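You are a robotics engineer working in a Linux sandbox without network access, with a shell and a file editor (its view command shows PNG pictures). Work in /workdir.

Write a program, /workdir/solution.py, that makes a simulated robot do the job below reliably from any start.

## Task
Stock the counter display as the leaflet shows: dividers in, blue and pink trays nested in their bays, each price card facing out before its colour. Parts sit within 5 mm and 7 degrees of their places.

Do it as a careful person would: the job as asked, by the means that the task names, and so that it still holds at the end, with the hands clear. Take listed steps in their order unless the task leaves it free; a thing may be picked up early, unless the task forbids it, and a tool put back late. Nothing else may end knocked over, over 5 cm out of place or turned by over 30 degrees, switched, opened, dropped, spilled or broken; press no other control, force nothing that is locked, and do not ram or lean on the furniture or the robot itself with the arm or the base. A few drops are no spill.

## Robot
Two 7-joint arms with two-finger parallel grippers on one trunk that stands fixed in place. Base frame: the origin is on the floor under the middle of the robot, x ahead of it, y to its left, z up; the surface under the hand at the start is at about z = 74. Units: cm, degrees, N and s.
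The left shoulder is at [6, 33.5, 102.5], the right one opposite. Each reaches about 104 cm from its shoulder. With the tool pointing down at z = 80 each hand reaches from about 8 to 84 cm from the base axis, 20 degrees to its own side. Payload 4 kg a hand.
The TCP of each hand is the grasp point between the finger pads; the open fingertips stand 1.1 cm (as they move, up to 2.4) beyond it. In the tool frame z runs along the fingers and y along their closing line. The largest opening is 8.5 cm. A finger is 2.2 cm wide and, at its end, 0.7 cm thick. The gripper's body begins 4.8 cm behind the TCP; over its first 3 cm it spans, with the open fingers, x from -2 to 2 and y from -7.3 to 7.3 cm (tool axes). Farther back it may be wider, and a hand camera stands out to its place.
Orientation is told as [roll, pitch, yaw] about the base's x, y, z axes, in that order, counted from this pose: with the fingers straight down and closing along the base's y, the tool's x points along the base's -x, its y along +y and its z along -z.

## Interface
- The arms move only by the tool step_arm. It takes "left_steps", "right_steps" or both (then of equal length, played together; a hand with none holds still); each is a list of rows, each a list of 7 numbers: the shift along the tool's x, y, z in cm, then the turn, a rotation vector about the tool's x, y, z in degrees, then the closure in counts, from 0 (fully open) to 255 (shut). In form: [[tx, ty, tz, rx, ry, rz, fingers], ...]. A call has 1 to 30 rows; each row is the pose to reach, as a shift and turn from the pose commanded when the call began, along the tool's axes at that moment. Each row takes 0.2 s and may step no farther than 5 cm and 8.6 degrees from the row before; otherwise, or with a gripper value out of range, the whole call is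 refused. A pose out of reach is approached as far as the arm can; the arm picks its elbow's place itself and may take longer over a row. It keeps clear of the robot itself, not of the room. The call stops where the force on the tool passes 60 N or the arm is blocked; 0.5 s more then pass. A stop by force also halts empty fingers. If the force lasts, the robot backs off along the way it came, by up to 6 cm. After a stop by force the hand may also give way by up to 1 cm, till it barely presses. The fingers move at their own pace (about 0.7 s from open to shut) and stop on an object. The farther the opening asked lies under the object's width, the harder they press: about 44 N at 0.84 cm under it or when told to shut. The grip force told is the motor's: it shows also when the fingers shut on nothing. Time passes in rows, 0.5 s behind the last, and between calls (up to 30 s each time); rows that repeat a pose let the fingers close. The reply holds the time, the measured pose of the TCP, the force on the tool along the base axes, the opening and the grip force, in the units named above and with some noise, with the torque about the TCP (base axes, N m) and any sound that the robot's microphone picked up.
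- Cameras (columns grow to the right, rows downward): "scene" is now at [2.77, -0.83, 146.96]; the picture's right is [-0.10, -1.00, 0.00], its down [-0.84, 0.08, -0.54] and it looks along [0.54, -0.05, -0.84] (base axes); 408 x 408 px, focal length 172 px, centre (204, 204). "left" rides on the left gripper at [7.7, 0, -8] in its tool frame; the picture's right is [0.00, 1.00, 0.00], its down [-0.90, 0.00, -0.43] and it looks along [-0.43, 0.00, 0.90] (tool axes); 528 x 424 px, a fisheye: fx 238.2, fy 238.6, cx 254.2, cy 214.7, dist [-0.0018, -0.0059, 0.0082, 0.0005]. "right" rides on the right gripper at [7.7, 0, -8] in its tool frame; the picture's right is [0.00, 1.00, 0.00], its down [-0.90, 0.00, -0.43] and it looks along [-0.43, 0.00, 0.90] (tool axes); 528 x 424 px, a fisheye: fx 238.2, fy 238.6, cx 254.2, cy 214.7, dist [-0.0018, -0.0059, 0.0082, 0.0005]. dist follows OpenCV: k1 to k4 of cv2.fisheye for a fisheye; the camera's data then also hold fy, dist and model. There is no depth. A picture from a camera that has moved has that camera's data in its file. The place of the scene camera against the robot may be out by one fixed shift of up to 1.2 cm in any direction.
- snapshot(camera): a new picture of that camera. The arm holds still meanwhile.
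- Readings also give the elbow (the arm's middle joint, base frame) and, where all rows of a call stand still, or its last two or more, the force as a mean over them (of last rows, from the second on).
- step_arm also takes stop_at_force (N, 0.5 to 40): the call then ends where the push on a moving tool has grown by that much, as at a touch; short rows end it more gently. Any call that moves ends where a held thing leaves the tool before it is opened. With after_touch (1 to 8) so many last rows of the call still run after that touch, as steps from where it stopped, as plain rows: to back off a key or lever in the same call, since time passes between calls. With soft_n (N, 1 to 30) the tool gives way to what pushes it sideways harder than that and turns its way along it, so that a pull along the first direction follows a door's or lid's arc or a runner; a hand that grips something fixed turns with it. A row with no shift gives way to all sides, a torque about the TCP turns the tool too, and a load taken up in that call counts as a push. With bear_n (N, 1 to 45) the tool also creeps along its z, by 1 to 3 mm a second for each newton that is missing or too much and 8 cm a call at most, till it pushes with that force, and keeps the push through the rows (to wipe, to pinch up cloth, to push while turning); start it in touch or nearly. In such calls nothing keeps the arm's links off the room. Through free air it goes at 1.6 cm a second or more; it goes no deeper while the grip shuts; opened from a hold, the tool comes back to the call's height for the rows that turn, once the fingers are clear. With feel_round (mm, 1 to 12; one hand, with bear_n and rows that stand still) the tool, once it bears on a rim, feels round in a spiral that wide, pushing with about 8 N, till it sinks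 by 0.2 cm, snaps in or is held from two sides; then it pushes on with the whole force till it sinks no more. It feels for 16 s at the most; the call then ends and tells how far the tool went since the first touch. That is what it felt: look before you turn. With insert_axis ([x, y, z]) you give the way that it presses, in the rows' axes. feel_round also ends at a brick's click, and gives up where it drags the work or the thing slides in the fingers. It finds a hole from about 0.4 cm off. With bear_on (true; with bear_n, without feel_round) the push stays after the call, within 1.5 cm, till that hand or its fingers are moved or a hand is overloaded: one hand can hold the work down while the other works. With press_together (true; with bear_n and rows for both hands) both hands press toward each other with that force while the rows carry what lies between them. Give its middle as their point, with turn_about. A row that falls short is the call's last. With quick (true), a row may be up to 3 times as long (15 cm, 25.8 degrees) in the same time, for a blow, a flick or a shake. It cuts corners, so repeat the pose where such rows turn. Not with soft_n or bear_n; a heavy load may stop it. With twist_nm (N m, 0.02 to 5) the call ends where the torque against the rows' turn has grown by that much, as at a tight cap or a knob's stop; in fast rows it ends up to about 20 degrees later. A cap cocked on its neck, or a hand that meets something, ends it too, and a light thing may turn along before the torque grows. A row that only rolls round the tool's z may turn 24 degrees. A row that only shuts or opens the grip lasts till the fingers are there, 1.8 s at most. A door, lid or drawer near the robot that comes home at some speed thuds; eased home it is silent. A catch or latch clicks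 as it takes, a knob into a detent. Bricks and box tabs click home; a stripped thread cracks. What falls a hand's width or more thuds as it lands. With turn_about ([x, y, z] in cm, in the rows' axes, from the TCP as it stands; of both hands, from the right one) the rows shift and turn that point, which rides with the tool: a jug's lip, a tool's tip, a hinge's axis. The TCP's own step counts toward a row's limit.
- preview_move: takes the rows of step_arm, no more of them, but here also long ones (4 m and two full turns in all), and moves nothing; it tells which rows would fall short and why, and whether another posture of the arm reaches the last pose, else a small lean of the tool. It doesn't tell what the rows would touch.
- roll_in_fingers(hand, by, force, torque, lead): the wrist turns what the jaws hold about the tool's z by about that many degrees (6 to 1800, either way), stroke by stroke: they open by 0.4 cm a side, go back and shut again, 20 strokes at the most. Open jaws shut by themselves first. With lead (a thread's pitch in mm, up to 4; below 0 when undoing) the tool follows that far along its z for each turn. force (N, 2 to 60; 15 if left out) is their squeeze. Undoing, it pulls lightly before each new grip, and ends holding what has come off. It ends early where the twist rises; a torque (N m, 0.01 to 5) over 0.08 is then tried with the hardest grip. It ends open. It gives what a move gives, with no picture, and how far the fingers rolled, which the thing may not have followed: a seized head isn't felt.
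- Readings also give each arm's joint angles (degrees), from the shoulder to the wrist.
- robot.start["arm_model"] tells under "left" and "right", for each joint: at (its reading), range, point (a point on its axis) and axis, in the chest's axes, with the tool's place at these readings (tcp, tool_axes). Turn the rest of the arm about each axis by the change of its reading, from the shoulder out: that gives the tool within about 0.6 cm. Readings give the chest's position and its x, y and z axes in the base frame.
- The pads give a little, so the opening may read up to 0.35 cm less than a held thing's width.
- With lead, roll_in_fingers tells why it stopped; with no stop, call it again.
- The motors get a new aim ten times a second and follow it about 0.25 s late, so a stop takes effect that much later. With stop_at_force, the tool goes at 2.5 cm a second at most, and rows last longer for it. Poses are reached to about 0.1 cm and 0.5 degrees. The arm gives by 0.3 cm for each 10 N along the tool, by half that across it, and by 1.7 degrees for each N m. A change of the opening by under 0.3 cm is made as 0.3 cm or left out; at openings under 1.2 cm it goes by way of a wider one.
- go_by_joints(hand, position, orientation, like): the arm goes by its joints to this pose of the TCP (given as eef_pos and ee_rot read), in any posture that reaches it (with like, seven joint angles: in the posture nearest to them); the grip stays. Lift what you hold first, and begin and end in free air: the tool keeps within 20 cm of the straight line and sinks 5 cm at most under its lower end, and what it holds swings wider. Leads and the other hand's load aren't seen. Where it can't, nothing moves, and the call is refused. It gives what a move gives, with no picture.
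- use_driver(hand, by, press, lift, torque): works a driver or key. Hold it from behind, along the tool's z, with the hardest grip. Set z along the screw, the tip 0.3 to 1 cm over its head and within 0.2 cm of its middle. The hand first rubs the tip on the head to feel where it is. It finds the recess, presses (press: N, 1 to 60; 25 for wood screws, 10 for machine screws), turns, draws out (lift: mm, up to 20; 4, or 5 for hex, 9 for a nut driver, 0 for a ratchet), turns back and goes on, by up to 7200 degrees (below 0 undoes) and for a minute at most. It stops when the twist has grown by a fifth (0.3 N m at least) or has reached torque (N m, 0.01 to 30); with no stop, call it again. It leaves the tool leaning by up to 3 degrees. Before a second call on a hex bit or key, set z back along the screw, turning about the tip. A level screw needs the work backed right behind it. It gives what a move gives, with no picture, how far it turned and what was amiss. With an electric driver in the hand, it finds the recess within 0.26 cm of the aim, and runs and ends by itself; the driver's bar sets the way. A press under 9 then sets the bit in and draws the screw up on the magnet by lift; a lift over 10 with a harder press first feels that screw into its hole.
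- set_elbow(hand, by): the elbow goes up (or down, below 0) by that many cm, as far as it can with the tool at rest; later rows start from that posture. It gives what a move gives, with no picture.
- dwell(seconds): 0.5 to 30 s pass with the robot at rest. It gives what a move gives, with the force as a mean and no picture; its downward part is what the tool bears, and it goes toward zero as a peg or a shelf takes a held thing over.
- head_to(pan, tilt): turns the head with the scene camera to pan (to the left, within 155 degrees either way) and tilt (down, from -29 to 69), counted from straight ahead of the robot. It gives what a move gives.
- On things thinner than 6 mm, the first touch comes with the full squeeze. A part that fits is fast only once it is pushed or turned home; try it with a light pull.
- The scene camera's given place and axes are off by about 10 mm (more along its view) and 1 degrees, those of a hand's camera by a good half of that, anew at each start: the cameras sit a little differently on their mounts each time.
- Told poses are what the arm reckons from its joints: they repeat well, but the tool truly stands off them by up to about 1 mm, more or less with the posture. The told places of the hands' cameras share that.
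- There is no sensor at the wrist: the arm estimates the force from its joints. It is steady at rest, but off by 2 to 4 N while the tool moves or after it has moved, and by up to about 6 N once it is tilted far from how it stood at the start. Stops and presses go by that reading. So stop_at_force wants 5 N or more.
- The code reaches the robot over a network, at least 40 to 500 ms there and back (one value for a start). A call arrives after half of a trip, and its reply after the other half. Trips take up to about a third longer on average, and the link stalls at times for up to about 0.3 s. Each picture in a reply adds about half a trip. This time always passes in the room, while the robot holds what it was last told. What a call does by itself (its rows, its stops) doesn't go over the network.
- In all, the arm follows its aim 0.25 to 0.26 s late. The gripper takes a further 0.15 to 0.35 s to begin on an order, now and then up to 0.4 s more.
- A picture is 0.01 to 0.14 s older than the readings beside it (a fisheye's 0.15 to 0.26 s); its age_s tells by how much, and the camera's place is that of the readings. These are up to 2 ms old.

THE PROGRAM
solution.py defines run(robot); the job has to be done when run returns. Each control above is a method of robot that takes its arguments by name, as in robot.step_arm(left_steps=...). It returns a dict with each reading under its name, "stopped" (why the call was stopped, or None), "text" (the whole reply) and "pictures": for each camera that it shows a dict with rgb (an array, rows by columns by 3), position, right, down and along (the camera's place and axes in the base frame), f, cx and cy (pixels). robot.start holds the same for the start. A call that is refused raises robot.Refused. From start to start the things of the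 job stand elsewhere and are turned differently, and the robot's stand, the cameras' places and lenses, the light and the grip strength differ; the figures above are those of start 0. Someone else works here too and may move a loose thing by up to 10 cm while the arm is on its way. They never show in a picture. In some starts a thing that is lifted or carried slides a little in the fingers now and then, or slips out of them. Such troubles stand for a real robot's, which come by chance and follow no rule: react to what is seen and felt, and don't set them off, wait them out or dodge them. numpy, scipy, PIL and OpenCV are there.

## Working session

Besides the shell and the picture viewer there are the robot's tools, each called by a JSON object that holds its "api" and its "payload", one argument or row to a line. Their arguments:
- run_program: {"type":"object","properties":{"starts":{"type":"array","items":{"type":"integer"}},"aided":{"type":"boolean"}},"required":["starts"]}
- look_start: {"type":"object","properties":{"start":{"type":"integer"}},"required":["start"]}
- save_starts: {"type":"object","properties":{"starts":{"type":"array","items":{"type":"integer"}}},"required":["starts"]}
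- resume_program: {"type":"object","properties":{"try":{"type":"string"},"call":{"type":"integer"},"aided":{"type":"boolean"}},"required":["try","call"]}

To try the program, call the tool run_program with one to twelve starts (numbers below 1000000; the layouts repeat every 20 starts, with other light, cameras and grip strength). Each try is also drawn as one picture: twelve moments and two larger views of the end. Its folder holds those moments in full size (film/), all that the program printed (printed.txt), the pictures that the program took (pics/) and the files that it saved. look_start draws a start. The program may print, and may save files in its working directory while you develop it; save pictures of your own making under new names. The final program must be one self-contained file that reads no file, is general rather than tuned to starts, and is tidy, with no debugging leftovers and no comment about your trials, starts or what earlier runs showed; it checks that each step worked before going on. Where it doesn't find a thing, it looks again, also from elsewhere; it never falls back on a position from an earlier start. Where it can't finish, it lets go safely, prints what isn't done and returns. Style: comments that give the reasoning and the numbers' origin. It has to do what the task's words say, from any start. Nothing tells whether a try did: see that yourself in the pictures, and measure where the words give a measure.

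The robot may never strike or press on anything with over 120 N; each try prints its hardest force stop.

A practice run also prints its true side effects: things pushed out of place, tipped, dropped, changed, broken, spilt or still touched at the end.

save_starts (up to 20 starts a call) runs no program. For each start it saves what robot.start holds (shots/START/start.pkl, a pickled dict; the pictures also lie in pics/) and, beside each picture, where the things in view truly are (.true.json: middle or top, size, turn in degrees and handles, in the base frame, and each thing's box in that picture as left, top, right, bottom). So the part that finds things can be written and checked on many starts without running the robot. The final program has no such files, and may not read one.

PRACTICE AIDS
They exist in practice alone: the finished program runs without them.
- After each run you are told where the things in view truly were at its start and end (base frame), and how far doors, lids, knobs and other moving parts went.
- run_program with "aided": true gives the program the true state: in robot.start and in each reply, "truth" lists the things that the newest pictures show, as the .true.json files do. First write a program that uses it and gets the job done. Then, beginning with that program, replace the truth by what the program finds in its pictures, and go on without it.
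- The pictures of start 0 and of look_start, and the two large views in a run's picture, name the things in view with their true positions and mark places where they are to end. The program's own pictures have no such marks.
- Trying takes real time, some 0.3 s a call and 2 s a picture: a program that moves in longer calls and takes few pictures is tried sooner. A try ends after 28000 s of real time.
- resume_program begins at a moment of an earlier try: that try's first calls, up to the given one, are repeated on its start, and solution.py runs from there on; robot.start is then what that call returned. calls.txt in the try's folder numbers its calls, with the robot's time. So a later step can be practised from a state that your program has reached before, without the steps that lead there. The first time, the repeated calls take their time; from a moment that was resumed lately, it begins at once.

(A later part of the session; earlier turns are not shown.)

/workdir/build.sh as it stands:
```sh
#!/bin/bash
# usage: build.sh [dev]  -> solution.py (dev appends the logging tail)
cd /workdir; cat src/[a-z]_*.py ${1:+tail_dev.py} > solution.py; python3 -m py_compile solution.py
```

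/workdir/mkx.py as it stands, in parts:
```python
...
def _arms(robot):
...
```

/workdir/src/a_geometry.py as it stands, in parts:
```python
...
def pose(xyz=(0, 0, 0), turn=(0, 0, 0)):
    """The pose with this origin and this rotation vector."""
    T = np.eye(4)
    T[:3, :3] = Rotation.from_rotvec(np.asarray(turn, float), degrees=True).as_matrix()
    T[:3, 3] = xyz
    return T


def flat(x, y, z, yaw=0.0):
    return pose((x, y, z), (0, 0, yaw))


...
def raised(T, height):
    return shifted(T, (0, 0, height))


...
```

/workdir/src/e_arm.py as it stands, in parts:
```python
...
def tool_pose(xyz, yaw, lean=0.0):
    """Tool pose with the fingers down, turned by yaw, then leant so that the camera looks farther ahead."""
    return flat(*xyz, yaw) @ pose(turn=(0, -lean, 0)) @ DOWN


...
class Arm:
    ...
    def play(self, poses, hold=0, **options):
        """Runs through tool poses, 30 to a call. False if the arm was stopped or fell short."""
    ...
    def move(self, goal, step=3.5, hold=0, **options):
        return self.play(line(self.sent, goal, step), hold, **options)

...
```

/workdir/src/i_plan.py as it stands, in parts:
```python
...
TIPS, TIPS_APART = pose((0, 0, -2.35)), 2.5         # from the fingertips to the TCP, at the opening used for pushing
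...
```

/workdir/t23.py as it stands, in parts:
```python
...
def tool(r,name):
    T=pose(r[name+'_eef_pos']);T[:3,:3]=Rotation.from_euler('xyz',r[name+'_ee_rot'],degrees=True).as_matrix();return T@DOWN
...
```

```bash
cd /workdir && cat src/e_arm.py src/f_room.py
```

```text
# ---------------------------------------------------------------- arms

class Trouble(Exception):
    """A step did not go as planned."""


class NoWay(Trouble):
    """No path to a pose is both clear and within reach; nothing has moved."""


# The hand camera's told place in the tool frame; it looks 25.5 degrees toward the fingers.
CAMERA = pose((7.7, 0, -8)) @ pose(turn=(0, -25.5, 0)) @ pose(turn=(0, 0, 90))
UPPER_ARM, FOREARM, WRIST = 42.1, 31.4, 31.0       # link lengths from the arm model; WRIST is joint 6 to the TCP
SPAN = UPPER_ARM + FOREARM                         # shoulder to wrist of the straight arm
HIGH = 108.0                                       # the hands pass over everything here; the leaflet's top is at 100.5
# Paths keep a little inside the joints' ends. Joint 3 also stays under 90 degrees and joint 6 keeps its sign:
# otherwise shoulder or wrist flip over, and the arm is left jammed against its ends.
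JOINT_RANGE = np.array([(-150, 150), (-60, 120), (-85, 85), (6, 143), (-165, 165), (8, 115), (-172, 172)]).T


def tool_pose(xyz, yaw, lean=0.0):
    """Tool pose with the fingers down, turned by yaw, then leant so that the camera looks farther ahead."""
    return flat(*xyz, yaw) @ pose(turn=(0, -lean, 0)) @ DOWN


def aimed(target, distance, yaw, lean):
    """Tool pose that puts the target on the camera's axis at this distance."""
    T = tool_pose((0, 0, 0), yaw, lean)
    return shifted(T, np.asarray(target) - apply(T @ CAMERA, (0, 0, distance)))


def yaw_and_tilt(T):
    """Splits the tool's orientation into a turn about the vertical and a tilt in the turned axes."""
    axis = np.cross([0, 0, -1], T[:3, 2])
    tilt = unit(axis) * np.degrees(np.arctan2(norm(axis), -T[2, 2]))
    yaw = heading(pose(turn=-tilt) @ T @ DOWN)
    return yaw, apply(flat(0, 0, 0, -yaw), tilt)


def line(start, goal, step=3.5, turn_step=8.0, spin=0, bow=(0, 0, 0)):
    """Rows from one pose to another, eased at both ends. A held thing that is level at both ends stays level.

    `spin` adds a full turn about the vertical and `bow` bends the line by that much at its middle.
    """
    (yaw0, tilt0), (yaw1, tilt1) = yaw_and_tilt(start), yaw_and_tilt(goal)
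    turn, shift = wrap(yaw1 - yaw0) + spin, goal[:3, 3] - start[:3, 3]
    steps = max((norm(shift) + 2 * norm(bow)) / step, (abs(turn) + norm(tilt1 - tilt0)) / turn_step, 0.1)
    t = np.linspace(0, 1, 1 + int(np.ceil(1.3 * steps)))[1:, None]
    t -= 0.28 * np.sin(2 * np.pi * t) / (2 * np.pi)
    path = np.tile(np.eye(4), (len(t), 1, 1))
    path[:, :3, 3] = start[:3, 3] + t * shift + 4 * t * (1 - t) * bow
    path[:, :3, :3] = (Rotation.from_rotvec((yaw0 + t * turn) * [0, 0, 1], degrees=True)
                       * Rotation.from_rotvec(tilt0 + t * (tilt1 - tilt0), degrees=True)).as_matrix()
    return path @ DOWN


def hand_spheres(opening):
    """Rows of x, y, z and radius that cover the hand in the tool frame, from the fingertips up to the wrist."""
    inner, tip = opening / 2, np.interp(opening, (0, 4, 8.5), (2.4, 2.2, 1.1))
    finger = [(x, inner + r, tip - back, r) for x in (-0.7, 0.7) for back, r in ((0.35, 0.4), (1.3, 0.65), (2.8, 0.65))]
    side = np.array([*finger, (0, inner + 2.1, tip - 4.9, 1.3), (0, 5.6, -6.6, 1.5), (5, 2.5, -15.5, 3)])
    middle = [(8.3, 0, -9.7, 2.4), (-4.2, 0, -9.9, 2.8), (0, 0, -9, 4), *((0, 0, -z, 4.8) for z in (14, 20, 26, WRIST))]
    return np.vstack([side, side * [1, -1, 1, 1], middle])


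class Arm:
    def __init__(self, robot, name):
        self.robot, self.name = robot, name
        self.side = 1 if name == "left" else -1
        self.shoulder = np.array([6.0, 33.5 * self.side, 102.5])
        self.mount = np.eye(4)      # the camera's true place against its told one
        self.asked = 8.5            # the opening sent with each row
        model, chest = robot.start["arm_model"][name], robot.start["chest position"]
        self.zero, self.axes, self.pivots = np.array(model["at"]), unit(np.array(model["axis"])), np.add(model["point"], chest)
        self.zero_tool = pose(np.add(model["tcp"], chest))
        self.zero_tool[:3, :3] = np.transpose(model["tool_axes"])
        self.twists = np.zeros((7, 4, 4))
        self.twists[:, :3, :3] = np.cross(np.eye(3), self.axes[:, None])
        self.twists[:, :3, 3] = np.cross(self.pivots, self.axes)
        self.read(robot.start)
        self.sent = self.tool       # the pose last commanded, which the rows count from

    def read(self, reply):
        self.tool = pose(reply[self.name + "_eef_pos"])
        self.tool[:3, :3] = Rotation.from_euler("xyz", reply[self.name + "_ee_rot"], degrees=True).as_matrix()
        self.tool = self.tool @ DOWN
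        self.opening = reply[self.name + "_opening"]
        self.joints = np.array(reply[self.name + "_joint angles"])
        self.elbow = np.array(reply[self.name + "_elbow"])
        self.stopped = reply.get("stopped")

    def high_elbows(self, poses):
        """The wrist, and the elbow at its highest, for these tool poses."""
        wrist = poses[:, :3, 3] - WRIST * poses[:, :3, 2]
        span = norm(wrist - self.shoulder, axis=1, keepdims=True)
        along = (wrist - self.shoulder) / span
        rise = np.arccos(np.clip((span ** 2 + UPPER_ARM ** 2 - FOREARM ** 2) / (2 * UPPER_ARM * span), -1, 1))
        up = unit([0, 0, 1] - along[:, 2:] * along)
        return wrist, self.shoulder + UPPER_ARM * (np.cos(rise) * along + np.sin(rise) * up)

    def strain(self, poses):
        """A quick cost that grows as poses near the arm's limits, with a high elbow; infinite if out of reach.

        Joint 4 folds to a span of 25 cm; `bend` is joint 6 and `twist` is joint 7.
        """
        poses = np.asarray(poses)
        wrist, elbow = self.high_elbows(poses)
        x, y, z = np.einsum("nij,ni->jn", poses[:, :3, :3], wrist - elbow)
        span, bend, twist = norm(wrist - self.shoulder, axis=1), *np.degrees(np.arctan2([np.hypot(x, y), abs(y)], [z, x]))
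        spare = np.array([SPAN - span.max(), span.min() - 25, (118 - bend.max()) / 5])
        if spare.min() < 0:
            return np.inf
        return (2 / (spare + 0.05)).sum() + max(0, 25 - bend.min()) / 6 + max(0, twist.max() - 145) / 15

    def follow(self, joints, poses):
        """Predicts a path: the joints at its end, the elbow along it and a cost. None if it leaves the joints' range.

        The arm takes the least joint motion that moves the tool as asked; so reckoned, the joints come out within 2 degrees.
        """
        low, high = np.minimum(JOINT_RANGE[0], joints - 1), np.maximum(JOINT_RANGE[1], joints + 1)
        spare, elbows = np.inf, []
        for T in poses:
            angles = np.radians(joints - self.zero)[:, None, None]
            turns = np.eye(4) + np.sin(angles) * self.twists + (1 - np.cos(angles)) * self.twists @ self.twists
            links = np.array(list(itertools.accumulate(turns, np.matmul)))
            tool = links[-1] @ self.zero_tool
            axes, pivots = (np.einsum("nij,nj->ni", links[:, :3, :3], each) for each in (self.axes, self.pivots))
            J = np.hstack([np.cross(axes, tool[:3, 3] - pivots - links[:, :3, 3]), axes]).T
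            error = np.r_[T[:3, 3] - tool[:3, 3], np.cross(tool[:3, :3].T, T[:3, :3].T).sum(0) / 2]
            joints = joints + np.degrees(J.T @ np.linalg.solve(J @ J.T + 1e-6 * np.eye(6), error))
            spare = np.minimum(spare, np.minimum(joints - low, high - joints))
            if spare.min() < 0:
                return None
            elbows.append(pivots[3] + links[3, :3, 3])
        return joints, np.array(elbows), (15 / (spare + 3)).sum()

    def rows(self, poses):
        """The poses as rows. Their rotation vectors run on past half a turn, or the wrist would be wound back."""
        closure = np.interp(self.asked, (0, 0.8, 1.9, 5.2, 8.5), (255, 230, 200, 100, 0))       # as measured
        rows = [np.zeros(7)]
        for T in poses:
            row = six(inv(self.sent) @ T)
            turns = row[3:] + 360 * np.arange(-2, 3)[:, None] * unit(row[3:])
            rows.append(np.r_[row[:3], turns[norm(turns - rows[-1][3:6], axis=1).argmin()], closure])
        return {self.name + "_steps": np.array(rows[1:]).tolist()}

    def reaches(self, poses):
        """Asks the robot whether the arm would get through these poses, from where it is now."""
        try:
            return "every row is in reach" in self.robot.preview_move(**self.rows(poses))["text"]
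        except self.robot.Refused:
            return False

    def drawn_in(self, T, slack=1.7):
        """T, moved toward the shoulder on its level if it is out of reach."""
        out = T[:3, 3] - WRIST * T[:3, 2] - self.shoulder
        excess = max(0.0, norm(out[:2]) - np.sqrt((SPAN - slack) ** 2 - out[2] ** 2))
        return shifted(T, -excess * unit(out * [1, 1, 0]))

    def spheres(self, poses, opening, elbows=None):
        """Centres (poses x spheres x 3) and radii of spheres that cover the hand and the forearm."""
        hand = hand_spheres(opening)
        wrist, elbow = self.high_elbows(poses)
        forearm = wrist[:, None] + np.linspace(0.2, 1, 5)[:, None] * ((elbow if elbows is None else elbows) - wrist)[:, None]
        return np.hstack([carried(poses, hand[:, :3]), forearm]), np.r_[hand[:, 3], [5.5] * 5]

    def play(self, poses, hold=0, **options):
        """Runs through tool poses, 30 to a call. False if the arm was stopped or fell short."""
        poses = [*poses, *[poses[-1]] * hold]
        for first in range(0, len(poses), 30):
            batch = poses[first:first + 30]
            try:
                reply = self.robot.step_arm(**self.rows(batch), **options)
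            except self.robot.Refused as refusal:
                raise Trouble("a move was refused: %s" % refusal)
            self.read(reply)
            if reply["stopped"] or "out of reach" in reply["text"]:
                self.sent = self.tool
                return False
            # The pose reached scatters by 0.7 mm and 0.3 degrees about the commanded one, so small misses count in part.
            miss = six(inv(batch[-1]) @ self.tool)
            self.sent = batch[-1] @ pose(0.3 * miss[:3], 0.3 * miss[3:]) if norm(miss[:3]) < 0.25 else self.tool
        return True

    def move(self, goal, step=3.5, hold=0, **options):
        return self.play(line(self.sent, goal, step), hold, **options)

    def grip(self, opening):
        self.asked = opening
        self.play([self.sent], hold=3)

    def raise_elbow(self):
        """The elbow drifts sideways from move to move; 0.6 cm under its top it has swung by about 12 degrees."""
        if self.high_elbows(self.tool[None])[1][0, 2] - self.elbow[2] > 0.6:
            try:
                self.read(self.robot.set_elbow(hand=self.name, by=30))
            except self.robot.Refused:
                pass        # ways are planned from the joints as they stand

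    def flipped(self):
        """Whether shoulder or wrist are turned over, so that straight ways run into the joints' ends."""
        return abs(self.joints[0]) > 90 or self.joints[5] < 0

    def unwind(self):
        """Lifts the empty hand clear and takes the arm by its joints to a plain posture with a high elbow."""
        self.move(raised(self.sent, max(0.0, HIGH - self.sent[2, 3])))
        try:
            self.read(self.robot.go_by_joints(hand=self.name, position=[45, 27 * self.side, HIGH], orientation=[0, 0, 0],
                                              like=[0, 20, -15, 85, 5, 80, 160]))
        except self.robot.Refused:
            return      # ways are planned from the joints as they stand
        self.sent = self.tool

    def holds(self):
        """The fingers read 0.17 cm on a card, 0.26 on a divider, 0.4 on a tray's rim and 0 on nothing."""
        return self.asked == 0 and 0.07 < self.opening < 0.8

    def gripper(self):
        return Body(gripper_shape(self.opening), self.tool)

    def look(self):
        view = View(self.robot.snapshot(camera=self.name)["pictures"][self.name], self)
        view.hiding = [self.gripper()]
        return view


# ---------------------------------------------------------------- paths that keep clear

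class Way:
    """A path up to a height, across and down again."""

    def __init__(self, arm, start, goal, height, spin, bow):
        above = [arm.drawn_in(raised(T, height - T[2, 3])) if height > T[2, 3] else T for T in (start, goal)]
        self.legs = [(start, above[0], 0, (0, 0, 0))] * (above[0] is not start) + [(*above, spin, bow)]
        self.legs += [(above[1], goal, 0, (0, 0, 0))] * (above[1] is not goal)

    def poses(self, pace=1.0):
        """At pace 1 the rows are 3.5 cm and 8 degrees long, a little within what step_arm allows."""
        return [T for a, b, spin, bow in self.legs for T in line(a, b, 3.5 * pace, 8 * pace, spin, bow)]

    def sketch(self):
        """Few and long rows, for a preview."""
        return self.poses(7)


class Room:
    """The two arms and the things known to be on the table."""

    def __init__(self, robot):
        self.arms = [Arm(robot, "left"), Arm(robot, "right")]
        self.table = TABLE          # refined once the display has been measured
        self.bodies, self.top = [], None        # `top` is the table, as one of the bodies

    def other(self, arm):
        return self.arms[arm is self.arms[0]]

    def gaps(self, points, radii, ignore=()):
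        """For each pose's spheres, the least distance to the table and the things on it."""
        gap = np.full(points.shape[:-1], np.inf)
        for body in self.bodies:
            if body not in ignore:
                local = apply(inv(body.T), points)
                for hull in body.shape.hulls:
                    gap = np.minimum(gap, (local @ hull.planes[:, :3].T + hull.planes[:, 3]).max(-1))
        return (gap - radii).min(1)

    def hand_gaps(self, arm, poses, opening, ignore=(), elbows=None):
        return self.gaps(*arm.spheres(np.asarray(poses), opening, elbows), ignore)

    def arm_gaps(self, arm, poses, other_pose, elbows=None):
        """For each pose, the distance between the two arms, less 2 cm for elbows that have swung."""
        points, radii = arm.spheres(np.asarray(poses), 3.0, elbows)
        others, other_radii = self.other(arm).spheres(other_pose[None], 8.5)
        return (norm(points[:, :, None] - others[0], axis=-1) - radii[:, None] - other_radii).min((1, 2)) - 2

    def ways(self, arm, joints, start, goal, load=None, grasp=None, then=()):
        """Ways within the joints' range that keep 2 cm from everything (less only close to tight ends), the plainest first.

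        `grasp` is the pose of the tool in the frame of the load; `then` are poses to go on to in straight lines.
        """
        opening, held = (max(arm.asked, 2.0), []) if load is None else (0.5, [load])

        def room_at(poses, elbows=None):
            gaps = np.minimum(self.hand_gaps(arm, poses, opening, held, elbows),
                              self.arm_gaps(arm, poses, self.other(arm).tool, elbows))
            for body in held:
                gaps = np.minimum(gaps, self.gaps(carried(poses @ inv(grasp), body.shape.outline), 0, held))
            return gaps

        ends, low = room_at(np.array([start, goal])), min(start[2, 3], goal[2, 3])
        turn = wrap(yaw_and_tilt(goal)[0] - yaw_and_tilt(start)[0])
        onward = [T for a, b in zip([goal, *then], then) for T in line(a, b, 2)]
        # Joint 7 takes most of a turn about the vertical, and the shoulder up to 90 degrees.
        spins = [spin for spin in (0, 360, -360) if abs(joints[6] - arm.side * (turn + spin)) < 265]
        bows = [(0, 0, 0), (-10, 0, 0), (10, 0, 0), (0, 12 * arm.side, 0), (-20, 0, 0)]
        if held and isinstance(load.kind, Card):
            # A card could not be got out of a tray again, so it keeps to the bare strip 10 cm from the table's edge.
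            bows.insert(0, (np.clip(self.top.T[0, 3] + 10 - (start + goal)[0, 3] / 2, -12, 12), 0, 0))
        for bow in bows:
            found = []
            # The lowest clear way and a high one are offered: height changes how the wrist winds.
            for spin, rises in itertools.product(spins, ((0, 2, 4, 6, 9, 13), (18, 24, 30))):
                for rise in rises:
                    way = Way(arm, start, goal, low + rise, spin, bow)
                    fine = np.array(way.poses(0.6))
                    course = arm.follow(joints, [*fine, *onward])
                    near = [gap - 0.2 + 0.4 * norm(fine[:, :3, 3] - T[:3, 3], axis=1) for gap, T in zip(ends, (start, goal))]
                    if course and (room_at(fine, course[1][:len(fine)]) > np.minimum(2.0, np.minimum(*near))).all():
                        way.joints = course[0]
                        found.append((course[2] + len(fine) / 15 + rise / 6, way))
                        break
            yield from (way for _, way in sorted(found, key=lambda entry: entry[0]))

    def way_to(self, arm, goal, load=None, grasp=None, then=()):
        """The first clear way from here that the robot's own preview confirms."""
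        for way in itertools.islice(self.ways(arm, arm.joints, arm.sent, goal, load, grasp, then), 6):
            if arm.reaches(way.sketch()):
                return way
        raise NoWay("no clear way for the %s hand" % arm.name)

    def travel(self, arm, goal, load=None, then=()):
        """Moves along a clear way and rests for two rows, since a picture is up to 0.26 s old.

        Where a row falls short all the same, or the arm halts to keep clear of the robot, a new way is planned from there.
        """
        grasp = None if load is None else inv(load.T) @ arm.tool
        for as_planned in (load is not None, False, False):
            if not as_planned:
                arm.raise_elbow()
            try:
                way = self.way_to(arm, goal, load, grasp, then)
            except NoWay:
                if as_planned:
                    continue
                raise
            done = arm.play(way.poses(), hold=2)
            if load is not None:
                load.T = arm.tool @ inv(grasp)
                if not arm.holds():
                    raise Trouble("the %s slipped out of the fingers" % load.name)
            if done:
                return
            if arm.stopped and "robot's body" not in arm.stopped:
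                break
        raise Trouble("the %s hand did not get through" % arm.name)
```

View /workdir/runs/042_start471/pics/309_right.png

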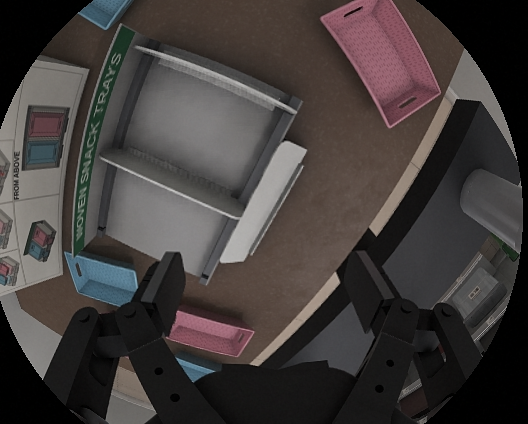

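```bash
cd /workdir && grep -v "refit" runs/042_start469/log.txt | sed -n '/card slipped/,$p' | cut -c1-900 | head -40; cat t71.py
```

```text
431   968    shift_part RAISED Trouble('the pink card slipped out of the fingers')
431   968  carry_out RAISED Trouble('the pink card slipped out of the fingers')
431   968  recover place[-10.06  -6.4    0.6 ]
431   968    free_hand
436   986    review [ 49.05 -12.59  77.13]
460  1044        faces_out False
460  1044        head_lead 0.52
460  1044      located pink card [ 48.24 -13.67  74.23] up [-1.   -0.    0.01] 
464  1051    ledge [ 0.5  -9.    0.08]
465  1051  choose stroke (pink card[ 45.94 -13.78  74.22  -2.23  89.64   2.17], right, [ 47.44 -13.71  76.66], [ 43.15 -10.84  76.66]) yaw 138 -> -122
472  1079  pushed [ 43.11 -10.87  87.2 ] [ 18.  30. -17. 104.  12.  48.  16.]
472  1079  review [ 42.93 -10.09  74.23]
486  1108  choose stroke (pink card[ 43.5  -12.19  74.24 -72.89  67.1   72.94], right, [ 43.37 -10.69  76.67], [43.79 21.93 76.67]) yaw -85 -> -0
493  1132    !! stopped in row 2 (right hand): the force on the tool passed its limit at 60 N (the reading [] time: 1132.5 | left_eef_pos: [29.94, 43.99, 107.96] | left_ee_rot: [0.1, 0.0, 120.0] | left_contact_force: [-0.7, 1.0, 0.3] | left_moment: [-0.23, 0.1, -0.13] | left_opening: 8.51 | left_gripper_force: 0.0 | left_joint angles: [-29.4, -6.1, -3.9, 105.9, -0.4, 80.3, 85.7] | left_elbow: [1.8, 31.29, 144.28] | right_eef_pos: [44.01, 21.96, 76.7] | right_ee_rot: [-0.2, -0.1, 0.1] | right_contact_force: [-1.8, 0.2, 0.2] | right_moment: [-0.07, -0.15, 0.04] | right_opening: 2.5 | right_gripper_force: 0.1 | right_joint angles: [46.2, 67.8, -27.3, 48.1, 27.2, 69.1, 112.4] | right_elbow: [33.3, -5.39, 118.71] | right joints allow a turn about the tool's z of: [320.0, -70.0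] | chest position: [-0.02, 0.02, 102.48] | chest axes: [[1.0, 0.0, 0.0001], [0.0, 1.0, 0.0], [-0.0001, 0.0, 1.0]] | h
493  1132  pushed [44.01 21.96 76.7 ] [ 46.  68. -27.  48.  27.  69. 112.]
493  1132  review [43.21 21.96 74.24]
511  1176  choose stroke (pink card[  45.95   20.32   74.21 -125.19    3.9   125.76], left, [44.45 20.42 76.65], [39.31 53.94 76.65]) yaw 86 -> 90
518  1201  pushed [39.27 53.88 87.19] [-37.  25.  -6. 112.   4.  44. 119.]
518  1201  review [38.47 53.88 74.22]
533  1234  choose stroke (pink card[  41.18   53.32   74.24 -126.61    1.4   127.18], left, [39.68 53.34 76.68], [35.31 53.94 76.68]) yaw 179 -> 180
540  1258  pushed [35.36 53.92 87.1 ] [-25.  21.  14. 118.  -8.  41.  44.]
540  1258  review [34.56 53.92 74.25]
563  1330      faces_out True
563  1330      head_lead 0.42
563  1330    located pink card [34.68 53.94 74.14] up [-1.   -0.   -0.03] 
567  1338  choose (pink card[  36.98   53.93   74.22 -129.32    0.2   124.9 ], left, 45, place[-10.06  -6.4    0.6 ], 8.99)
574  1359    shift True off [-0.01 -0.01  0.02  0.    0.   -0.  ] z 11.20 open 0.16 j [-106.   82.   -1.  137.  -77.   81.  128.]
575  1363    shift True off [ 0.06  0.   -0.07 -0.   -0.2   0.2 ] z 11.13 open 0.16 j [-67.  78. -10.  75. -51. 102.  63.]
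578  1371    shift True off [-0.01  0.06  0.11 -0.01  0.19  0.06] z 7.08 open 0.16 j [ 39.  35.   5.  99. -32.  39. -12.]
583  1380    held: [-0.13  0.01 -0.01 -0.    0.46  0.  ] D [-0.03  0.03  0.01  0.  ] share 0.74/0.77 fits 2  
583  1380    head_lead 0.18
588  1398    shift True off [-0.12 -0.02  0.06 -0.15  0.02  0.06] z 7.03 open 0.16 j [45. 55. -4. 52.  4. 73. 42.]
589  1400    shift True off [-0.05 -0.04  0.08 -0.15  0.02  0.06] z 4.26 open 0.16 j [44. 59. -2. 48.  2. 73. 44.]
590  1400    held: [-0.01  0.02  0.   -0.   -0.03  0.  ] D [-0.01 -0.01  0.05  0.08] share 0.98/0.78 fits 1  
590  1400    short 0.0
591  1402    shift True off [-0.07 -0.02  0.01 -0.12  0.02  0.07] z 3.84 open 0.16 j [44. 60. -2. 48.  2. 73. 44.]
592  1407    shift True off [ 0.03  0.01  0.13 -0.12  0.02 -0.03] z 0.61 open 0.16 j [44. 62. -2. 50.  2. 69. 44.]
603  1439      seated: [ 0.02 -0.05  0.03 -0.04 -0.03 -0.35] D [ 0.02  0.02 -0.01 -0.11] share 0.93/0.72 fits 1  est [-10.04  -6.5    0.64]
603  1439      faces_out True
603  1439    filled [0.11 0.24]
import pickle,sys
tr=pickle.load(open(f'runs/{sys.argv[1]}/trace.pkl','rb'))
h=sys.argv[2]
for c,n,r in tr:
    if int(sys.argv[3])<=c<=int(sys.argv[4]) and n!='snapshot' and n!='preview_move': print(c,n,*[r[h+k] for k in('_eef_pos','_ee_rot','_contact_force','_moment','_opening','_joint angles')])
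```

```bash
cd /workdir && grep -h -B3 -A2 "60 N\|passed\|too large\|force on the tool pass" runs/*_start421/log.txt runs/036_start455/log.txt | grep -v refit | cut -c1-700 | head -30
```

```text
513   964  review [33.5  52.92 74.18]
528   992  choose stroke (blue card[ 36.04  52.65  74.17  -0.26 -90.     0.15], left, [34.54 52.66 76.6 ], [30.3  52.92 76.6 ]) yaw -90 -> -90
533  1006    !! stopped in row 3 (left hand): the force on the tool passed its limit at 60 N (the readings [] time: 1006.3 | left_eef_pos: [34.5, 52.65, 76.56] | left_ee_rot: [-0.1, 0.0, -90.1] | left_contact_force: [-0.2, 0.7, 0.0] | left_moment: [-0.06, 0.13, 0.0] | left_opening: 2.43 | left_gripper_force: 0.0 | left_joint angles: [-29.0, 34.7, 7.8, 125.6, -12.7, 20.4, -42.6] | left_elbow: [26.8, 45.09, 137.01] | right_eef_pos: [30.04, -57.02, 107.99] | right_ee_rot: [-0.1, -0.4, -119.9] | right_contact_force: [0.7, -1.7, -1.3] | right_moment: [0.25, 0.12, 0.1] | right_opening: 2.48 | right_gripper_force: 0.1 | right_joint angles: [-13.9, 3.8, 33.7, 96.8, -1.8, 80.0, 107.9] | right_elbow: 
535  1012  pushed [34.46 52.7  87.22] [-24.  20.  14. 120.  -7.  41. -47.]
535  1012  review [29.5  52.92 74.17]
--
453   966  review [33.2  -1.57 74.04]
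468   999  choose stroke (blue card[ 35.52  -2.03  74.03   0.38 -90.23   0.53], left, [34.02 -2.04 76.45], [34.02 30.43 76.45]) yaw -89 -> -90
473  1017    !! stopped in row 15 (left hand): the force on the tool passed its limit at 60 N (the reading [] time: 1017.3 | left_eef_pos: [34.16, 12.82, 76.59] | left_ee_rot: [-0.2, 0.0, -89.7] | left_contact_force: [0.2, 1.1, 4.7] | left_moment: [0.17, 0.04, -0.19] | left_opening: 2.48 | left_gripper_force: 0.1 | left_joint angles: [39.4, 34.7, 5.5, 125.4, -9.4, 20.4, -116.3] | left_elbow: [24.9, 18.2, 137.0] | right_eef_pos: [30.03, -52.0, 107.94] | right_ee_rot: [-0.1, 0.2, -119.8] | right_contact_force: [0.8, 1.5, -0.7] | right_moment: [-0.08, -0.1, 0.1] | right_opening: 8.52 | right_gripper_force: 0.0 | right_joint angles: [-3.8, -1.5, 34.4, 101.6, 0.7, 79.7, 98.2] | right_elbow: [5.22
475  1023  pushed [34.14 12.83 87.24] [  44.   20.   10.  120.   -6.   41. -120.]
475  1023  review [33.22 30.43 74.02]
--
601  1345    filled [0.16 0.97]
604  1349  choose (pink card[ 54.9  -41.89  74.7   -0.01   0.9    5.46], right, 0, place[-10.06  -6.4    0.6 ], 4.06)
612  1367      !! stopped in row 5 (right hand): the held thing left the tool; the commanded pose is now the [] time: 1367.3 | left_eef_pos: [29.93, 44.01, 107.91] | left_ee_rot: [-0.1, 0.2, 119.9] | left_contact_force: [0.2, 0.5, 0.6] | left_moment: [0.1, 0.19, 0.19] | left_opening: 1.28 | left_gripper_force: 0.0 | left_joint angles: [-16.4, -6.7, 7.6, 106.5, 0.7, 80.0, 84.0] | left_elbow: [1.2, 32.2, 144.28] | right_eef_pos: [55.05, -41.82, 85.81] | right_ee_rot: [-0.8, -0.1, -84.1] | right_contact_force: [0.4, 0.2, -2.5] | right_moment: [0.09, -0.18, 0.07] | right_opening: 0.0 | right_gripper_force: 33.5 | right_joint angles: [-23.2, 39.3, -21.3, 90.1, 16.7, 54.5, 92.3] |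 right_elbow: [30
612  1367    shift_part RAISED Trouble('the pink card slipped out of the fingers')
612  1367  carry_out RAISED Trouble('the pink card slipped out of the fingers')
```

```bash
cd /workdir && python3 t71.py 042_start469 right 486 494; sed -n '487,494p' runs/042_start469/calls.txt | cut -c1-200; grep "passed its limit" runs/042_start469/log.txt | tr '|' '\n' | tail -8 | cut -c1-600; echo; grep "passed its limit" runs/036_start455/log.txt | tr '|' '\n' | tail -4 | cut -c1-600; ls runs/042_start469
```

```text
488 step_arm [43.38, -10.67, 84.68] [-0.1, 0.1, -85.0] [-1.0, -0.5, -1.8] [-0.16, -0.05, -0.02] 2.5 [25.1, 31.8, -7.8, 104.9, 5.7, 43.7, 59.1]
489 step_arm [43.44, -10.71, 76.62] [-0.1, 0.1, -85.0] [0.3, -1.4, 0.9] [0.02, 0.11, -0.01] 2.5 [26.1, 40.8, -6.4, 108.1, 7.8, 31.5, 57.4]
490 step_arm [43.46, -10.69, 76.53] [0.0, 0.1, -85.0] [-2.3, -1.8, 7.7] [-0.13, -0.02, 0.02] 2.5 [26.1, 41.0, -6.4, 108.1, 7.9, 31.2, 57.3]
491 step_arm [44.02, 21.96, 76.49] [-0.1, -0.4, -0.4] [0.4, -4.8, 5.4] [0.28, 0.03, 0.06] 2.53 [46.3, 67.7, -27.1, 48.6, 27.3, 68.4, 111.6]
492 step_arm [44.01, 22.01, 76.48] [0.1, -0.3, 0.0] [0.2, -4.2, 7.6] [0.23, 0.03, 0.07] 2.53 [46.2, 67.7, -27.2, 48.6, 27.3, 68.3, 112.1]
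493 step_arm [44.01, 21.96, 76.7] [-0.2, -0.1, 0.1] [-1.8, 0.2, 0.2] [-0.07, -0.15, 0.04] 2.5 [46.2, 67.8, -27.3, 48.1, 27.2, 69.1, 112.4]
494 set_elbow [44.0, 21.99, 76.6] [0.0, 0.0, 0.1] [0.0, -0.2, -0.7] [-0.07, 0.15, 0.14] 2.5 [53.9, 65.1, -3.7, 49.0, 3.7, 66.0, 123.1]
487 1109.5 s preview_move
488 1114.7 s step_arm
489 1119.3 s step_arm
490 1121.8 s step_arm
491 1128.1 s step_arm
492 1131.2 s step_arm
493 1132.5 s step_arm
494 1134.6 s set_elbow
 right_joint angles: [46.2, 67.8, -27.3, 48.1, 27.2, 69.1, 112.4] 
 right_elbow: [33.3, -5.39, 118.71] 
 right joints allow a turn about the tool's z of: [320.0, -70.0] 
 chest position: [-0.02, 0.02, 102.48] 
 chest axes: [[1.0, 0.0, 0.0001], [0.0, 1.0, 0.0], [-0.0001, 0.0, 1.0]] 
 head pan, tilt: [-6.1, 53.9] 
 stops so far: 1, the hardest at 60 N 
 stopped in row 2 (right hand): the force on the tool passed its limit at 60 N (the readings are from after the stop); the commanded pose is now the measured one

 chest axes: [[1.0, 0.0, 0.0], [0.0, 1.0, 0.0], [0.0, 0.0, 1.0]] 
 head pan, tilt: [-8.6, 60.5] 
 stops so far: 1, the hardest at 60 N 
 stopped in row 15 (left hand): the force on the tool passed its limit at 60 N (the readings are from after the stop); the commanded pose is now the measured one
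cal.pkl
calls.txt
film
film.png
log.txt
measures.pkl
pics
printed.txt
solution.py
states.pkl
trace.pkl
```

```bash
cd /workdir && cat mkx.py; cat x2.py
```

```text
"usage: mkx.py FILE; builds solution.py = sources + an experiment"
import sys,pickle,base64,subprocess
subprocess.run(['./build.sh'])
s0=pickle.load(open('shots/0/start.pkl','rb'));M={k:s0[k] for k in('arm_model','chest position')}
open('solution.py','a').write('''
import base64 as _b, pickle as _p
np.set_printoptions(precision=2, suppress=True, linewidth=200)
def _arms(robot):
    robot.start = {**_p.loads(_b.b64decode(%r)), **robot.dwell(seconds=0.5)}
    arms = [Arm(robot, "left"), Arm(robot, "right")]
    step = robot.step_arm
    class R:
        Refused = robot.Refused
        def __getattr__(s, n): return getattr(robot, n)
        def step_arm(s, **k):
            r = step(**k); h = "left" if "left_steps" in k else "right"
            print(len(k[h + "_steps"]), r["time"], *[r[h + x] for x in ("_eef_pos", "_ee_rot", "_contact_force", "_joint angles")], (r["stopped"] or "")[:80]); return r
    for a in arms: a.robot = R()
    return arms
'''%base64.b64encode(pickle.dumps(M))+open(sys.argv[1]).read())
def run(robot):
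    arm = _arms(robot)[0]; arm.asked = TIPS_APART
    start = arm.sent
    def to(y, z=None):
        end = start.copy(); end[1, 3] = y; end[2, 3] = arm.sent[2, 3] if z is None else z
        return end
    print("free air, 0.6 up"); arm.move(to(start[1, 3], start[2, 3] + 0.6))
    for _ in range(2):
        arm.move(to(20), 1.6); arm.move(to(5), 1.6)
    print("bearing"); arm.move(to(5, start[2, 3]), 0.3); arm.play([arm.sent], hold=7, bear_n=8)
    for k in range(6):
        arm.move(to(20), 1.6 - 0.15 * k, bear_n=8); arm.move(to(5), 1.6 - 0.15 * k, bear_n=8)
    print("by position")
    z = start[2, 3] - 0.25
    arm.move(to(5, z), 0.3)
    for k in range(4):
        arm.move(to(20, z), 1.6 - 0.15 * k); arm.move(to(5, z), 1.6 - 0.15 * k)
```

```bash
cd /workdir && cat > x3.py <<'EOF'
def run(robot):
    arm = _arms(robot)[1]; arm.asked = TIPS_APART
    for k in range(12):
        arm.play([raised(arm.sent, 0.15)], hold=2)
EOF
python3 mkx.py x3.py
```

```text
(no output)
```

{"api": "resume_program", "payload": {
  "try": "042_start469",
  "call": 492
}}

```text
start 469: the program ran to its end; ended at 1151 s after 13 calls; force stops 0; side effects: none; picture: runs/043_start469/film.png
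truly, at the start (base frame, cm): shelf divider middle [38.9, -15.4, 76.5], turned -93.0 degrees; shelf divider middle [44.7, -6.1, 76.5], turned -93.0 degrees; shelf divider middle [49.0, -6.9, 76.5], turned -92.0 degrees; snack tray middle [69.8, 19.7, 75.9], turned 173.0 degrees; snack tray middle [45.3, -50.0, 75.9], turned -27.0 degrees; snack tray middle [51.9, 39.7, 75.9], turned 116.0 degrees; snack tray middle [72.9, -31.4, 75.9], turned -96.0 degrees; snack tray middle [43.2, 16.5, 75.9], turned -11.0 degrees; snack tray middle [51.3, -33.5, 75.9], turned -88.0 degrees; snack tray middle [83.1, 41.4, 75.9], turned 22.0 degrees; price card middle [63.7, -47.4, 77.1], turned -120.0 degrees; price card middle [59.4, -44.9, 77.1], turned -120.0 degrees; counter display middle [62.7, -7.0, 79.0], turned -90.0 degrees
truly, at the end (base frame, cm): shelf divider middle [63.0, -19.8, 78.7], turned 0.0 degrees; shelf divider middle [63.1, -7.0, 78.7], turned 0.0 degrees; shelf divider middle [62.9, 5.8, 78.7], turned 180.0 degrees; snack tray middle [62.9, -0.6, 78.7], turned -90.0 degrees; snack tray middle [62.9, -0.6, 79.2], turned 90.0 degrees; snack tray middle [62.9, -0.6, 78.1], turned 90.0 degrees; snack tray middle [63.0, -0.6, 79.8], turned -90.0 degrees; snack tray middle [63.0, -13.4, 78.1], turned 90.0 degrees; snack tray middle [63.0, -13.4, 78.7], turned -90.0 degrees; snack tray middle [63.0, -13.5, 79.2], turned 90.0 degrees; price card middle [52.9, -0.7, 76.9], turned -90.0 degrees; price card middle [43.6, 20.4, 74.1], turned 86.0 degrees; counter display middle [62.7, -7.0, 79.0], turned -90.0 degrees
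3 1134.2 [44.0, 22.03, 76.5] [0.0, -0.2, 0.1] [-0.4, -3.9, 6.5] [46.2, 67.8, -27.3, 48.5, 27.3, 68.5, 112.2] 
3 1135.8 [44.0, 22.03, 76.5] [0.1, -0.2, 0.1] [-0.1, -3.5, 5.2] [46.1, 67.8, -27.3, 48.5, 27.3, 68.4, 112.2] 
3 1137.3 [44.0, 22.03, 76.52] [0.1, -0.2, 0.1] [0.4, -2.7, 2.5] [46.1, 67.7, -27.3, 48.5, 27.2, 68.4, 112.2] 
3 1138.8 [43.92, 21.97, 76.5] [0.1, -0.1, 0.1] [-1.5, -0.5, 1.4] [46.1, 67.6, -27.3, 48.8, 27.2, 68.3, 112.2] 
3 1140.3 [43.85, 21.91, 76.51] [0.0, 0.0, 0.1] [-1.9, -0.7, -0.1] [46.1, 67.6, -27.4, 48.8, 27.2, 68.4, 112.2] 
3 1141.9 [43.85, 21.89, 76.6] [0.0, 0.0, 0.1] [-1.8, -0.6, -1.3] [46.0, 67.5, -27.4, 48.9, 27.2, 68.5, 112.2] 
3 1143.5 [43.83, 21.92, 76.74] [0.0, 0.0, 0.1] [-0.2, -0.8, -1.6] [46.0, 67.4, -27.4, 48.8, 27.2, 68.6, 112.2] 
3 1145.1 [43.84, 21.91, 76.94] [0.0, 0.0, 0.1] [-2.3, -1.9, -1.4] [46.0, 67.3, -27.4, 48.8, 27.1, 68.8, 112.2] 
3 1146.6 [43.84, 21.89, 77.01] [0.0, 0.0, 0.1] [0.2, -1.6, -1.1] [46.0, 67.2, -27.5, 48.8, 27.1, 68.9, 112.2] 
3 1148.2 [43.81, 21.9, 77.26] [0.0, 0.0, 0.1] [-1.1, -1.5, -2.2] [46.0, 67.0, -27.5, 48.8, 27.1, 69.0, 112.2] 
3 1149.7 [43.85, 21.96, 77.35] [0.0, 0.0, 0.1] [-1.7, -2.7, -0.7] [46.1, 67.1, -27.5, 48.5, 27.0, 69.3, 112.3] 
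3 1151.2 [43.84, 21.96, 77.55] [0.0, 0.0, 0.1] [0.0, -1.8, 0.0] [46.1, 66.9, -27.5, 48.5, 27.0, 69.5, 112.3]
```

```bash
cd /workdir && cat > x3.py <<'EOF'
def run(robot):
    arm = _arms(robot)[1]; arm.asked = TIPS_APART
    top = arm.sent
    for k in range(8):
        arm.move(raised(arm.sent, 11), 2.0, hold=2)
        arm.move(raised(top, 0.3), 1.0)
        arm.move(top, 0.6, stop_at_force=7)
        arm.play([arm.sent], hold=7, bear_n=8)
EOF
python3 mkx.py x3.py
```

```text
(no output)
```

{"api": "resume_program", "payload": {
  "try": "042_start469",
  "call": 492
}}

```text
start 469: the program ran to its end; ended at 1213 s after 33 calls; force stops 1, the hardest at 60 N; side effects: deck ticket pink is still touched; picture: runs/044_start469/film.png
truly, at the start (base frame, cm): shelf divider middle [38.9, -15.4, 76.5], turned -93.0 degrees; shelf divider middle [44.7, -6.1, 76.5], turned -93.0 degrees; shelf divider middle [49.0, -6.9, 76.5], turned -92.0 degrees; snack tray middle [69.8, 19.7, 75.9], turned 173.0 degrees; snack tray middle [45.3, -50.0, 75.9], turned -27.0 degrees; snack tray middle [51.9, 39.7, 75.9], turned 116.0 degrees; snack tray middle [72.9, -31.4, 75.9], turned -96.0 degrees; snack tray middle [43.2, 16.5, 75.9], turned -11.0 degrees; snack tray middle [51.3, -33.5, 75.9], turned -88.0 degrees; snack tray middle [83.1, 41.4, 75.9], turned 22.0 degrees; price card middle [63.7, -47.4, 77.1], turned -120.0 degrees; price card middle [59.4, -44.9, 77.1], turned -120.0 degrees; counter display middle [62.7, -7.0, 79.0], turned -90.0 degrees
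truly, at the end (base frame, cm): shelf divider middle [63.1, -7.0, 78.7], turned 0.0 degrees; shelf divider middle [62.9, 5.8, 78.7], turned 180.0 degrees; snack tray middle [62.9, -0.6, 78.7], turned -90.0 degrees; snack tray middle [62.9, -0.6, 79.2], turned 90.0 degrees; snack tray middle [62.9, -0.6, 78.1], turned 90.0 degrees; snack tray middle [63.0, -0.6, 79.8], turned -90.0 degrees; snack tray middle [63.0, -13.4, 78.1], turned 90.0 degrees; snack tray middle [63.0, -13.5, 79.2], turned 90.0 degrees; price card middle [52.9, -0.7, 76.9], turned -90.0 degrees; price card middle [44.0, 20.7, 74.1], turned 86.0 degrees; counter display middle [62.7, -7.0, 79.0], turned -90.0 degrees
.1, 27.1, 68.1, 112.1] 
1 1156.7 [44.0, 21.98, 76.54] [0.1, -0.5, 0.1] [-1.7, -0.4, -0.1] [46.2, 67.4, -26.9, 49.1, 27.1, 67.9, 112.1] 
8 1159.3 [44.13, 22.12, 76.48] [0.2, -0.6, 0.0] [-2.5, -2.6, 7.4] [46.4, 67.7, -26.8, 48.6, 27.2, 68.0, 112.1] 
10 1162.2 [44.08, 21.99, 86.89] [-0.1, -0.3, 0.1] [-1.4, -0.4, -1.7] [47.0, 61.6, -28.1, 42.0, 25.2, 80.4, 114.4] 
14 1165.9 [43.97, 22.07, 76.7] [-0.2, -0.3, 0.1] [0.7, -0.2, 0.3] [46.5, 67.6, -26.7, 48.2, 26.9, 68.8, 112.4] 
1 1167.1 [44.01, 22.04, 76.53] [-0.1, -0.3, 0.1] [-1.6, -0.5, 2.7] [46.4, 67.7, -26.7, 48.4, 26.9, 68.5, 112.3] 
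8 1169.6 [44.04, 22.07, 76.5] [-0.1, -0.3, 0.1] [-2.2, -2.2, 8.3] [46.5, 67.8, -26.7, 48.2, 26.9, 68.6, 112.4] 
10 1172.5 [43.97, 21.98, 87.06] [0.3, -0.3, 0.1] [-1.6, 0.7, -0.3] [46.7, 61.1, -28.2, 42.8, 25.0, 79.8, 114.3] 
14 1176.2 [44.04, 22.0, 76.8] [0.2, -0.3, 0.0] [-1.6, -0.4, 0.5] [46.2, 67.3, -26.7, 48.8, 26.7, 68.2, 112.4] 
1 1177.3 [44.04, 22.02, 76.54] [0.2, -0.3, 0.0] [-2.0, 0.2, 2.2] [46.2, 67.5, -26.7, 48.9, 26.7, 68.0, 112.4] 
8 1179.8 [44.08, 22.11, 76.52] [0.2, -0.3, 0.0] [-2.6, -1.7, 8.2] [46.3, 67.7, -26.6, 48.5, 26.7, 68.1, 112.4] 
10 1182.8 [43.98, 22.06, 87.03] [-0.1, -0.4, 0.0] [-0.5, -2.3, -1.1] [47.2, 61.5, -27.8, 41.9, 25.0, 80.5, 114.3] 
14 1186.5 [44.05, 22.05, 76.78] [-0.2, -0.4, 0.0] [-0.6, -0.5, 0.9] [46.6, 67.5, -26.4, 48.2, 26.6, 68.8, 112.4] 
1 1187.6 [44.03, 22.1, 76.54] [0.3, -0.5, 0.0] [-2.1, -0.1, 1.2] [46.4, 67.5, -26.5, 48.8, 26.7, 67.8, 112.3] 
8 1190.2 [44.05, 22.09, 76.5] [0.4, -0.5, 0.0] [-2.4, -0.6, 8.3] [46.3, 67.4, -26.5, 49.1, 26.7, 67.5, 112.3] 
10 1193.1 [44.01, 22.05, 87.09] [0.4, -0.4, 0.0] [-0.6, 1.3, -0.8] [46.8, 61.0, -27.9, 42.8, 24.8, 79.7, 114.3] 
14 1196.8 [44.03, 21.99, 76.79] [0.0, -0.1, -0.1] [-2.3, -0.3, 1.5] [46.3, 67.4, -26.5, 48.5, 26.3, 68.6, 112.5] 
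1 1198.7 [44.0, 22.02, 76.51] [0.0, -0.1, -0.1] [-1.0, 0.4, 3.3] [46.4, 67.6, -26.4, 48.5, 26.4, 68.4, 112.5] 
8 1201.2 [44.0, 22.03, 76.5] [0.0, -0.1, -0.1] [-2.1, -1.3, 8.2] [46.4, 67.7, -26.4, 48.4, 26.4, 68.4, 112.5] 
10 1204.9 [43.98, 21.98, 87.16] [0.0, -0.1, -0.1] [-1.2, 0.2, -0.5] [47.0, 61.3, -27.8, 41.9, 24.6, 80.6, 114.6] 
14 1208.6 [44.08, 22.0, 76.76] [0.0, -0.1, -0.1] [-1.4, -1.1, -0.2] [46.4, 67.5, -26.4, 48.2, 26.2, 68.7, 112.7] 
1 1209.8 [44.08, 22.02, 76.58] [0.0, -0.1, -0.1] [-0.3, -1.3, 0.7] [46.4, 67.7, -26.3, 48.2, 26.3, 68.5, 112.7] 
8 1212.3 [44.12, 22.14, 76.5] [0.2, -0.3, -0.1] [-0.1, -3.2, 8.1] [46.5, 67.7, -26.3, 48.2, 26.3, 68.3, 112.6]
```

```bash
cd /workdir && cut -c1-220 runs/044_start469/printed.txt | head -14
```

```text
10 1134.0 [43.98, 21.95, 76.54] [-0.1, 0.0, 0.1] [-2.6, -1.2, -1.2] [46.1, 67.9, -27.3, 48.1, 27.2, 68.9, 112.4] stopped in row 2 (right hand): the force on the tool passed its limit at 60 N (t
1 1135.1 [43.97, 22.06, 76.83] [-0.1, -0.5, 0.1] [-1.7, -2.9, 0.3] [46.4, 67.4, -27.1, 48.6, 27.4, 68.6, 112.0] 
1 1136.3 [44.0, 22.08, 76.54] [-0.1, -0.5, 0.1] [-0.4, -1.0, 0.3] [46.4, 67.7, -27.1, 48.5, 27.5, 68.4, 112.0] 
8 1138.9 [44.06, 22.17, 76.46] [-0.1, -0.6, 0.1] [-1.3, -1.7, 8.4] [46.5, 67.9, -27.1, 48.1, 27.5, 68.6, 112.0] 
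10 1141.8 [43.98, 22.0, 86.85] [0.2, -0.5, 0.1] [-1.8, -2.1, 0.7] [46.7, 61.2, -28.6, 43.0, 25.5, 79.6, 114.0] 
14 1145.6 [44.03, 22.02, 76.73] [0.2, -0.5, 0.1] [-1.9, -0.5, -0.7] [46.2, 67.3, -27.1, 49.0, 27.2, 68.0, 112.1] 
1 1146.7 [44.02, 22.02, 76.57] [0.3, 0.0, -0.4] [-1.3, -0.9, -0.7] [46.0, 67.7, -27.2, 48.6, 26.9, 68.3, 112.0] 
8 1149.2 [44.08, 22.15, 76.49] [0.3, -0.2, -0.5] [-1.7, -2.4, 8.1] [46.1, 67.8, -27.1, 48.4, 27.0, 68.2, 111.9] 
10 1152.1 [44.02, 22.06, 86.75] [0.3, 0.0, -0.4] [-1.3, -1.6, -0.7] [46.6, 61.6, -28.5, 42.2, 25.1, 80.0, 114.0] 
13 1155.6 [43.97, 21.97, 76.76] [0.1, -0.5, 0.1] [-0.4, 0.4, 0.4] [46.2, 67.3, -26.9, 49.1, 27.1, 68.1, 112.1] 
1 1156.7 [44.0, 21.98, 76.54] [0.1, -0.5, 0.1] [-1.7, -0.4, -0.1] [46.2, 67.4, -26.9, 49.1, 27.1, 67.9, 112.1] 
8 1159.3 [44.13, 22.12, 76.48] [0.2, -0.6, 0.0] [-2.5, -2.6, 7.4] [46.4, 67.7, -26.8, 48.6, 27.2, 68.0, 112.1] 
10 1162.2 [44.08, 21.99, 86.89] [-0.1, -0.3, 0.1] [-1.4, -0.4, -1.7] [47.0, 61.6, -28.1, 42.0, 25.2, 80.4, 114.4] 
14 1165.9 [43.97, 22.07, 76.7] [-0.2, -0.3, 0.1] [0.7, -0.2, 0.3] [46.5, 67.6, -26.7, 48.2, 26.9, 68.8, 112.4] 
```

```bash
cd /workdir && cat > x3.py <<'EOF'
LEAN, TURN, N = 0, 0, 80
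def run(robot):
    arm = _arms(robot)[1]; arm.asked = TIPS_APART
    arm.robot = robot
    for k in range(8): arm.play([raised(arm.sent, 0.15)], hold=1)
    here = flat(44.0, 22.0, arm.sent[2, 3] - 2.35 - 0.5, 0)
    stops = []
    for k in range(N):
        motion = pose((0, -24 if k % 2 == 0 else 24, 0))
        touch = here @ tool_pose((0, 0, 0), TURN, LEAN) @ TIPS
        end = motion @ touch; here = motion @ here
        arm.move(raised(touch, 1.5), 1.0)
        arm.move(touch, 0.6, stop_at_force=7)
        for name, step in (("press", lambda: arm.play([arm.sent], hold=7, bear_n=8)),
                           ("drag", lambda: arm.move(raised(end, arm.sent[2, 3] - end[2, 3]), 1.5, bear_n=8)),
                           ("stay", lambda: arm.play([arm.sent], hold=4, bear_n=8)),
                           ("lift", lambda: arm.move(raised(arm.sent, 4), 2.0))):
            if not step():
                stops.append((k, name)); print(k, name, arm.tool[:3, 3], (arm.stopped or "")[:90])
                if name == "drag": arm.play([arm.sent], hold=7, bear_n=8); step()
    print("stops", stops, arm.tool[:3, 3])
EOF
python3 mkx.py x3.py
```

```text
(no output)
```

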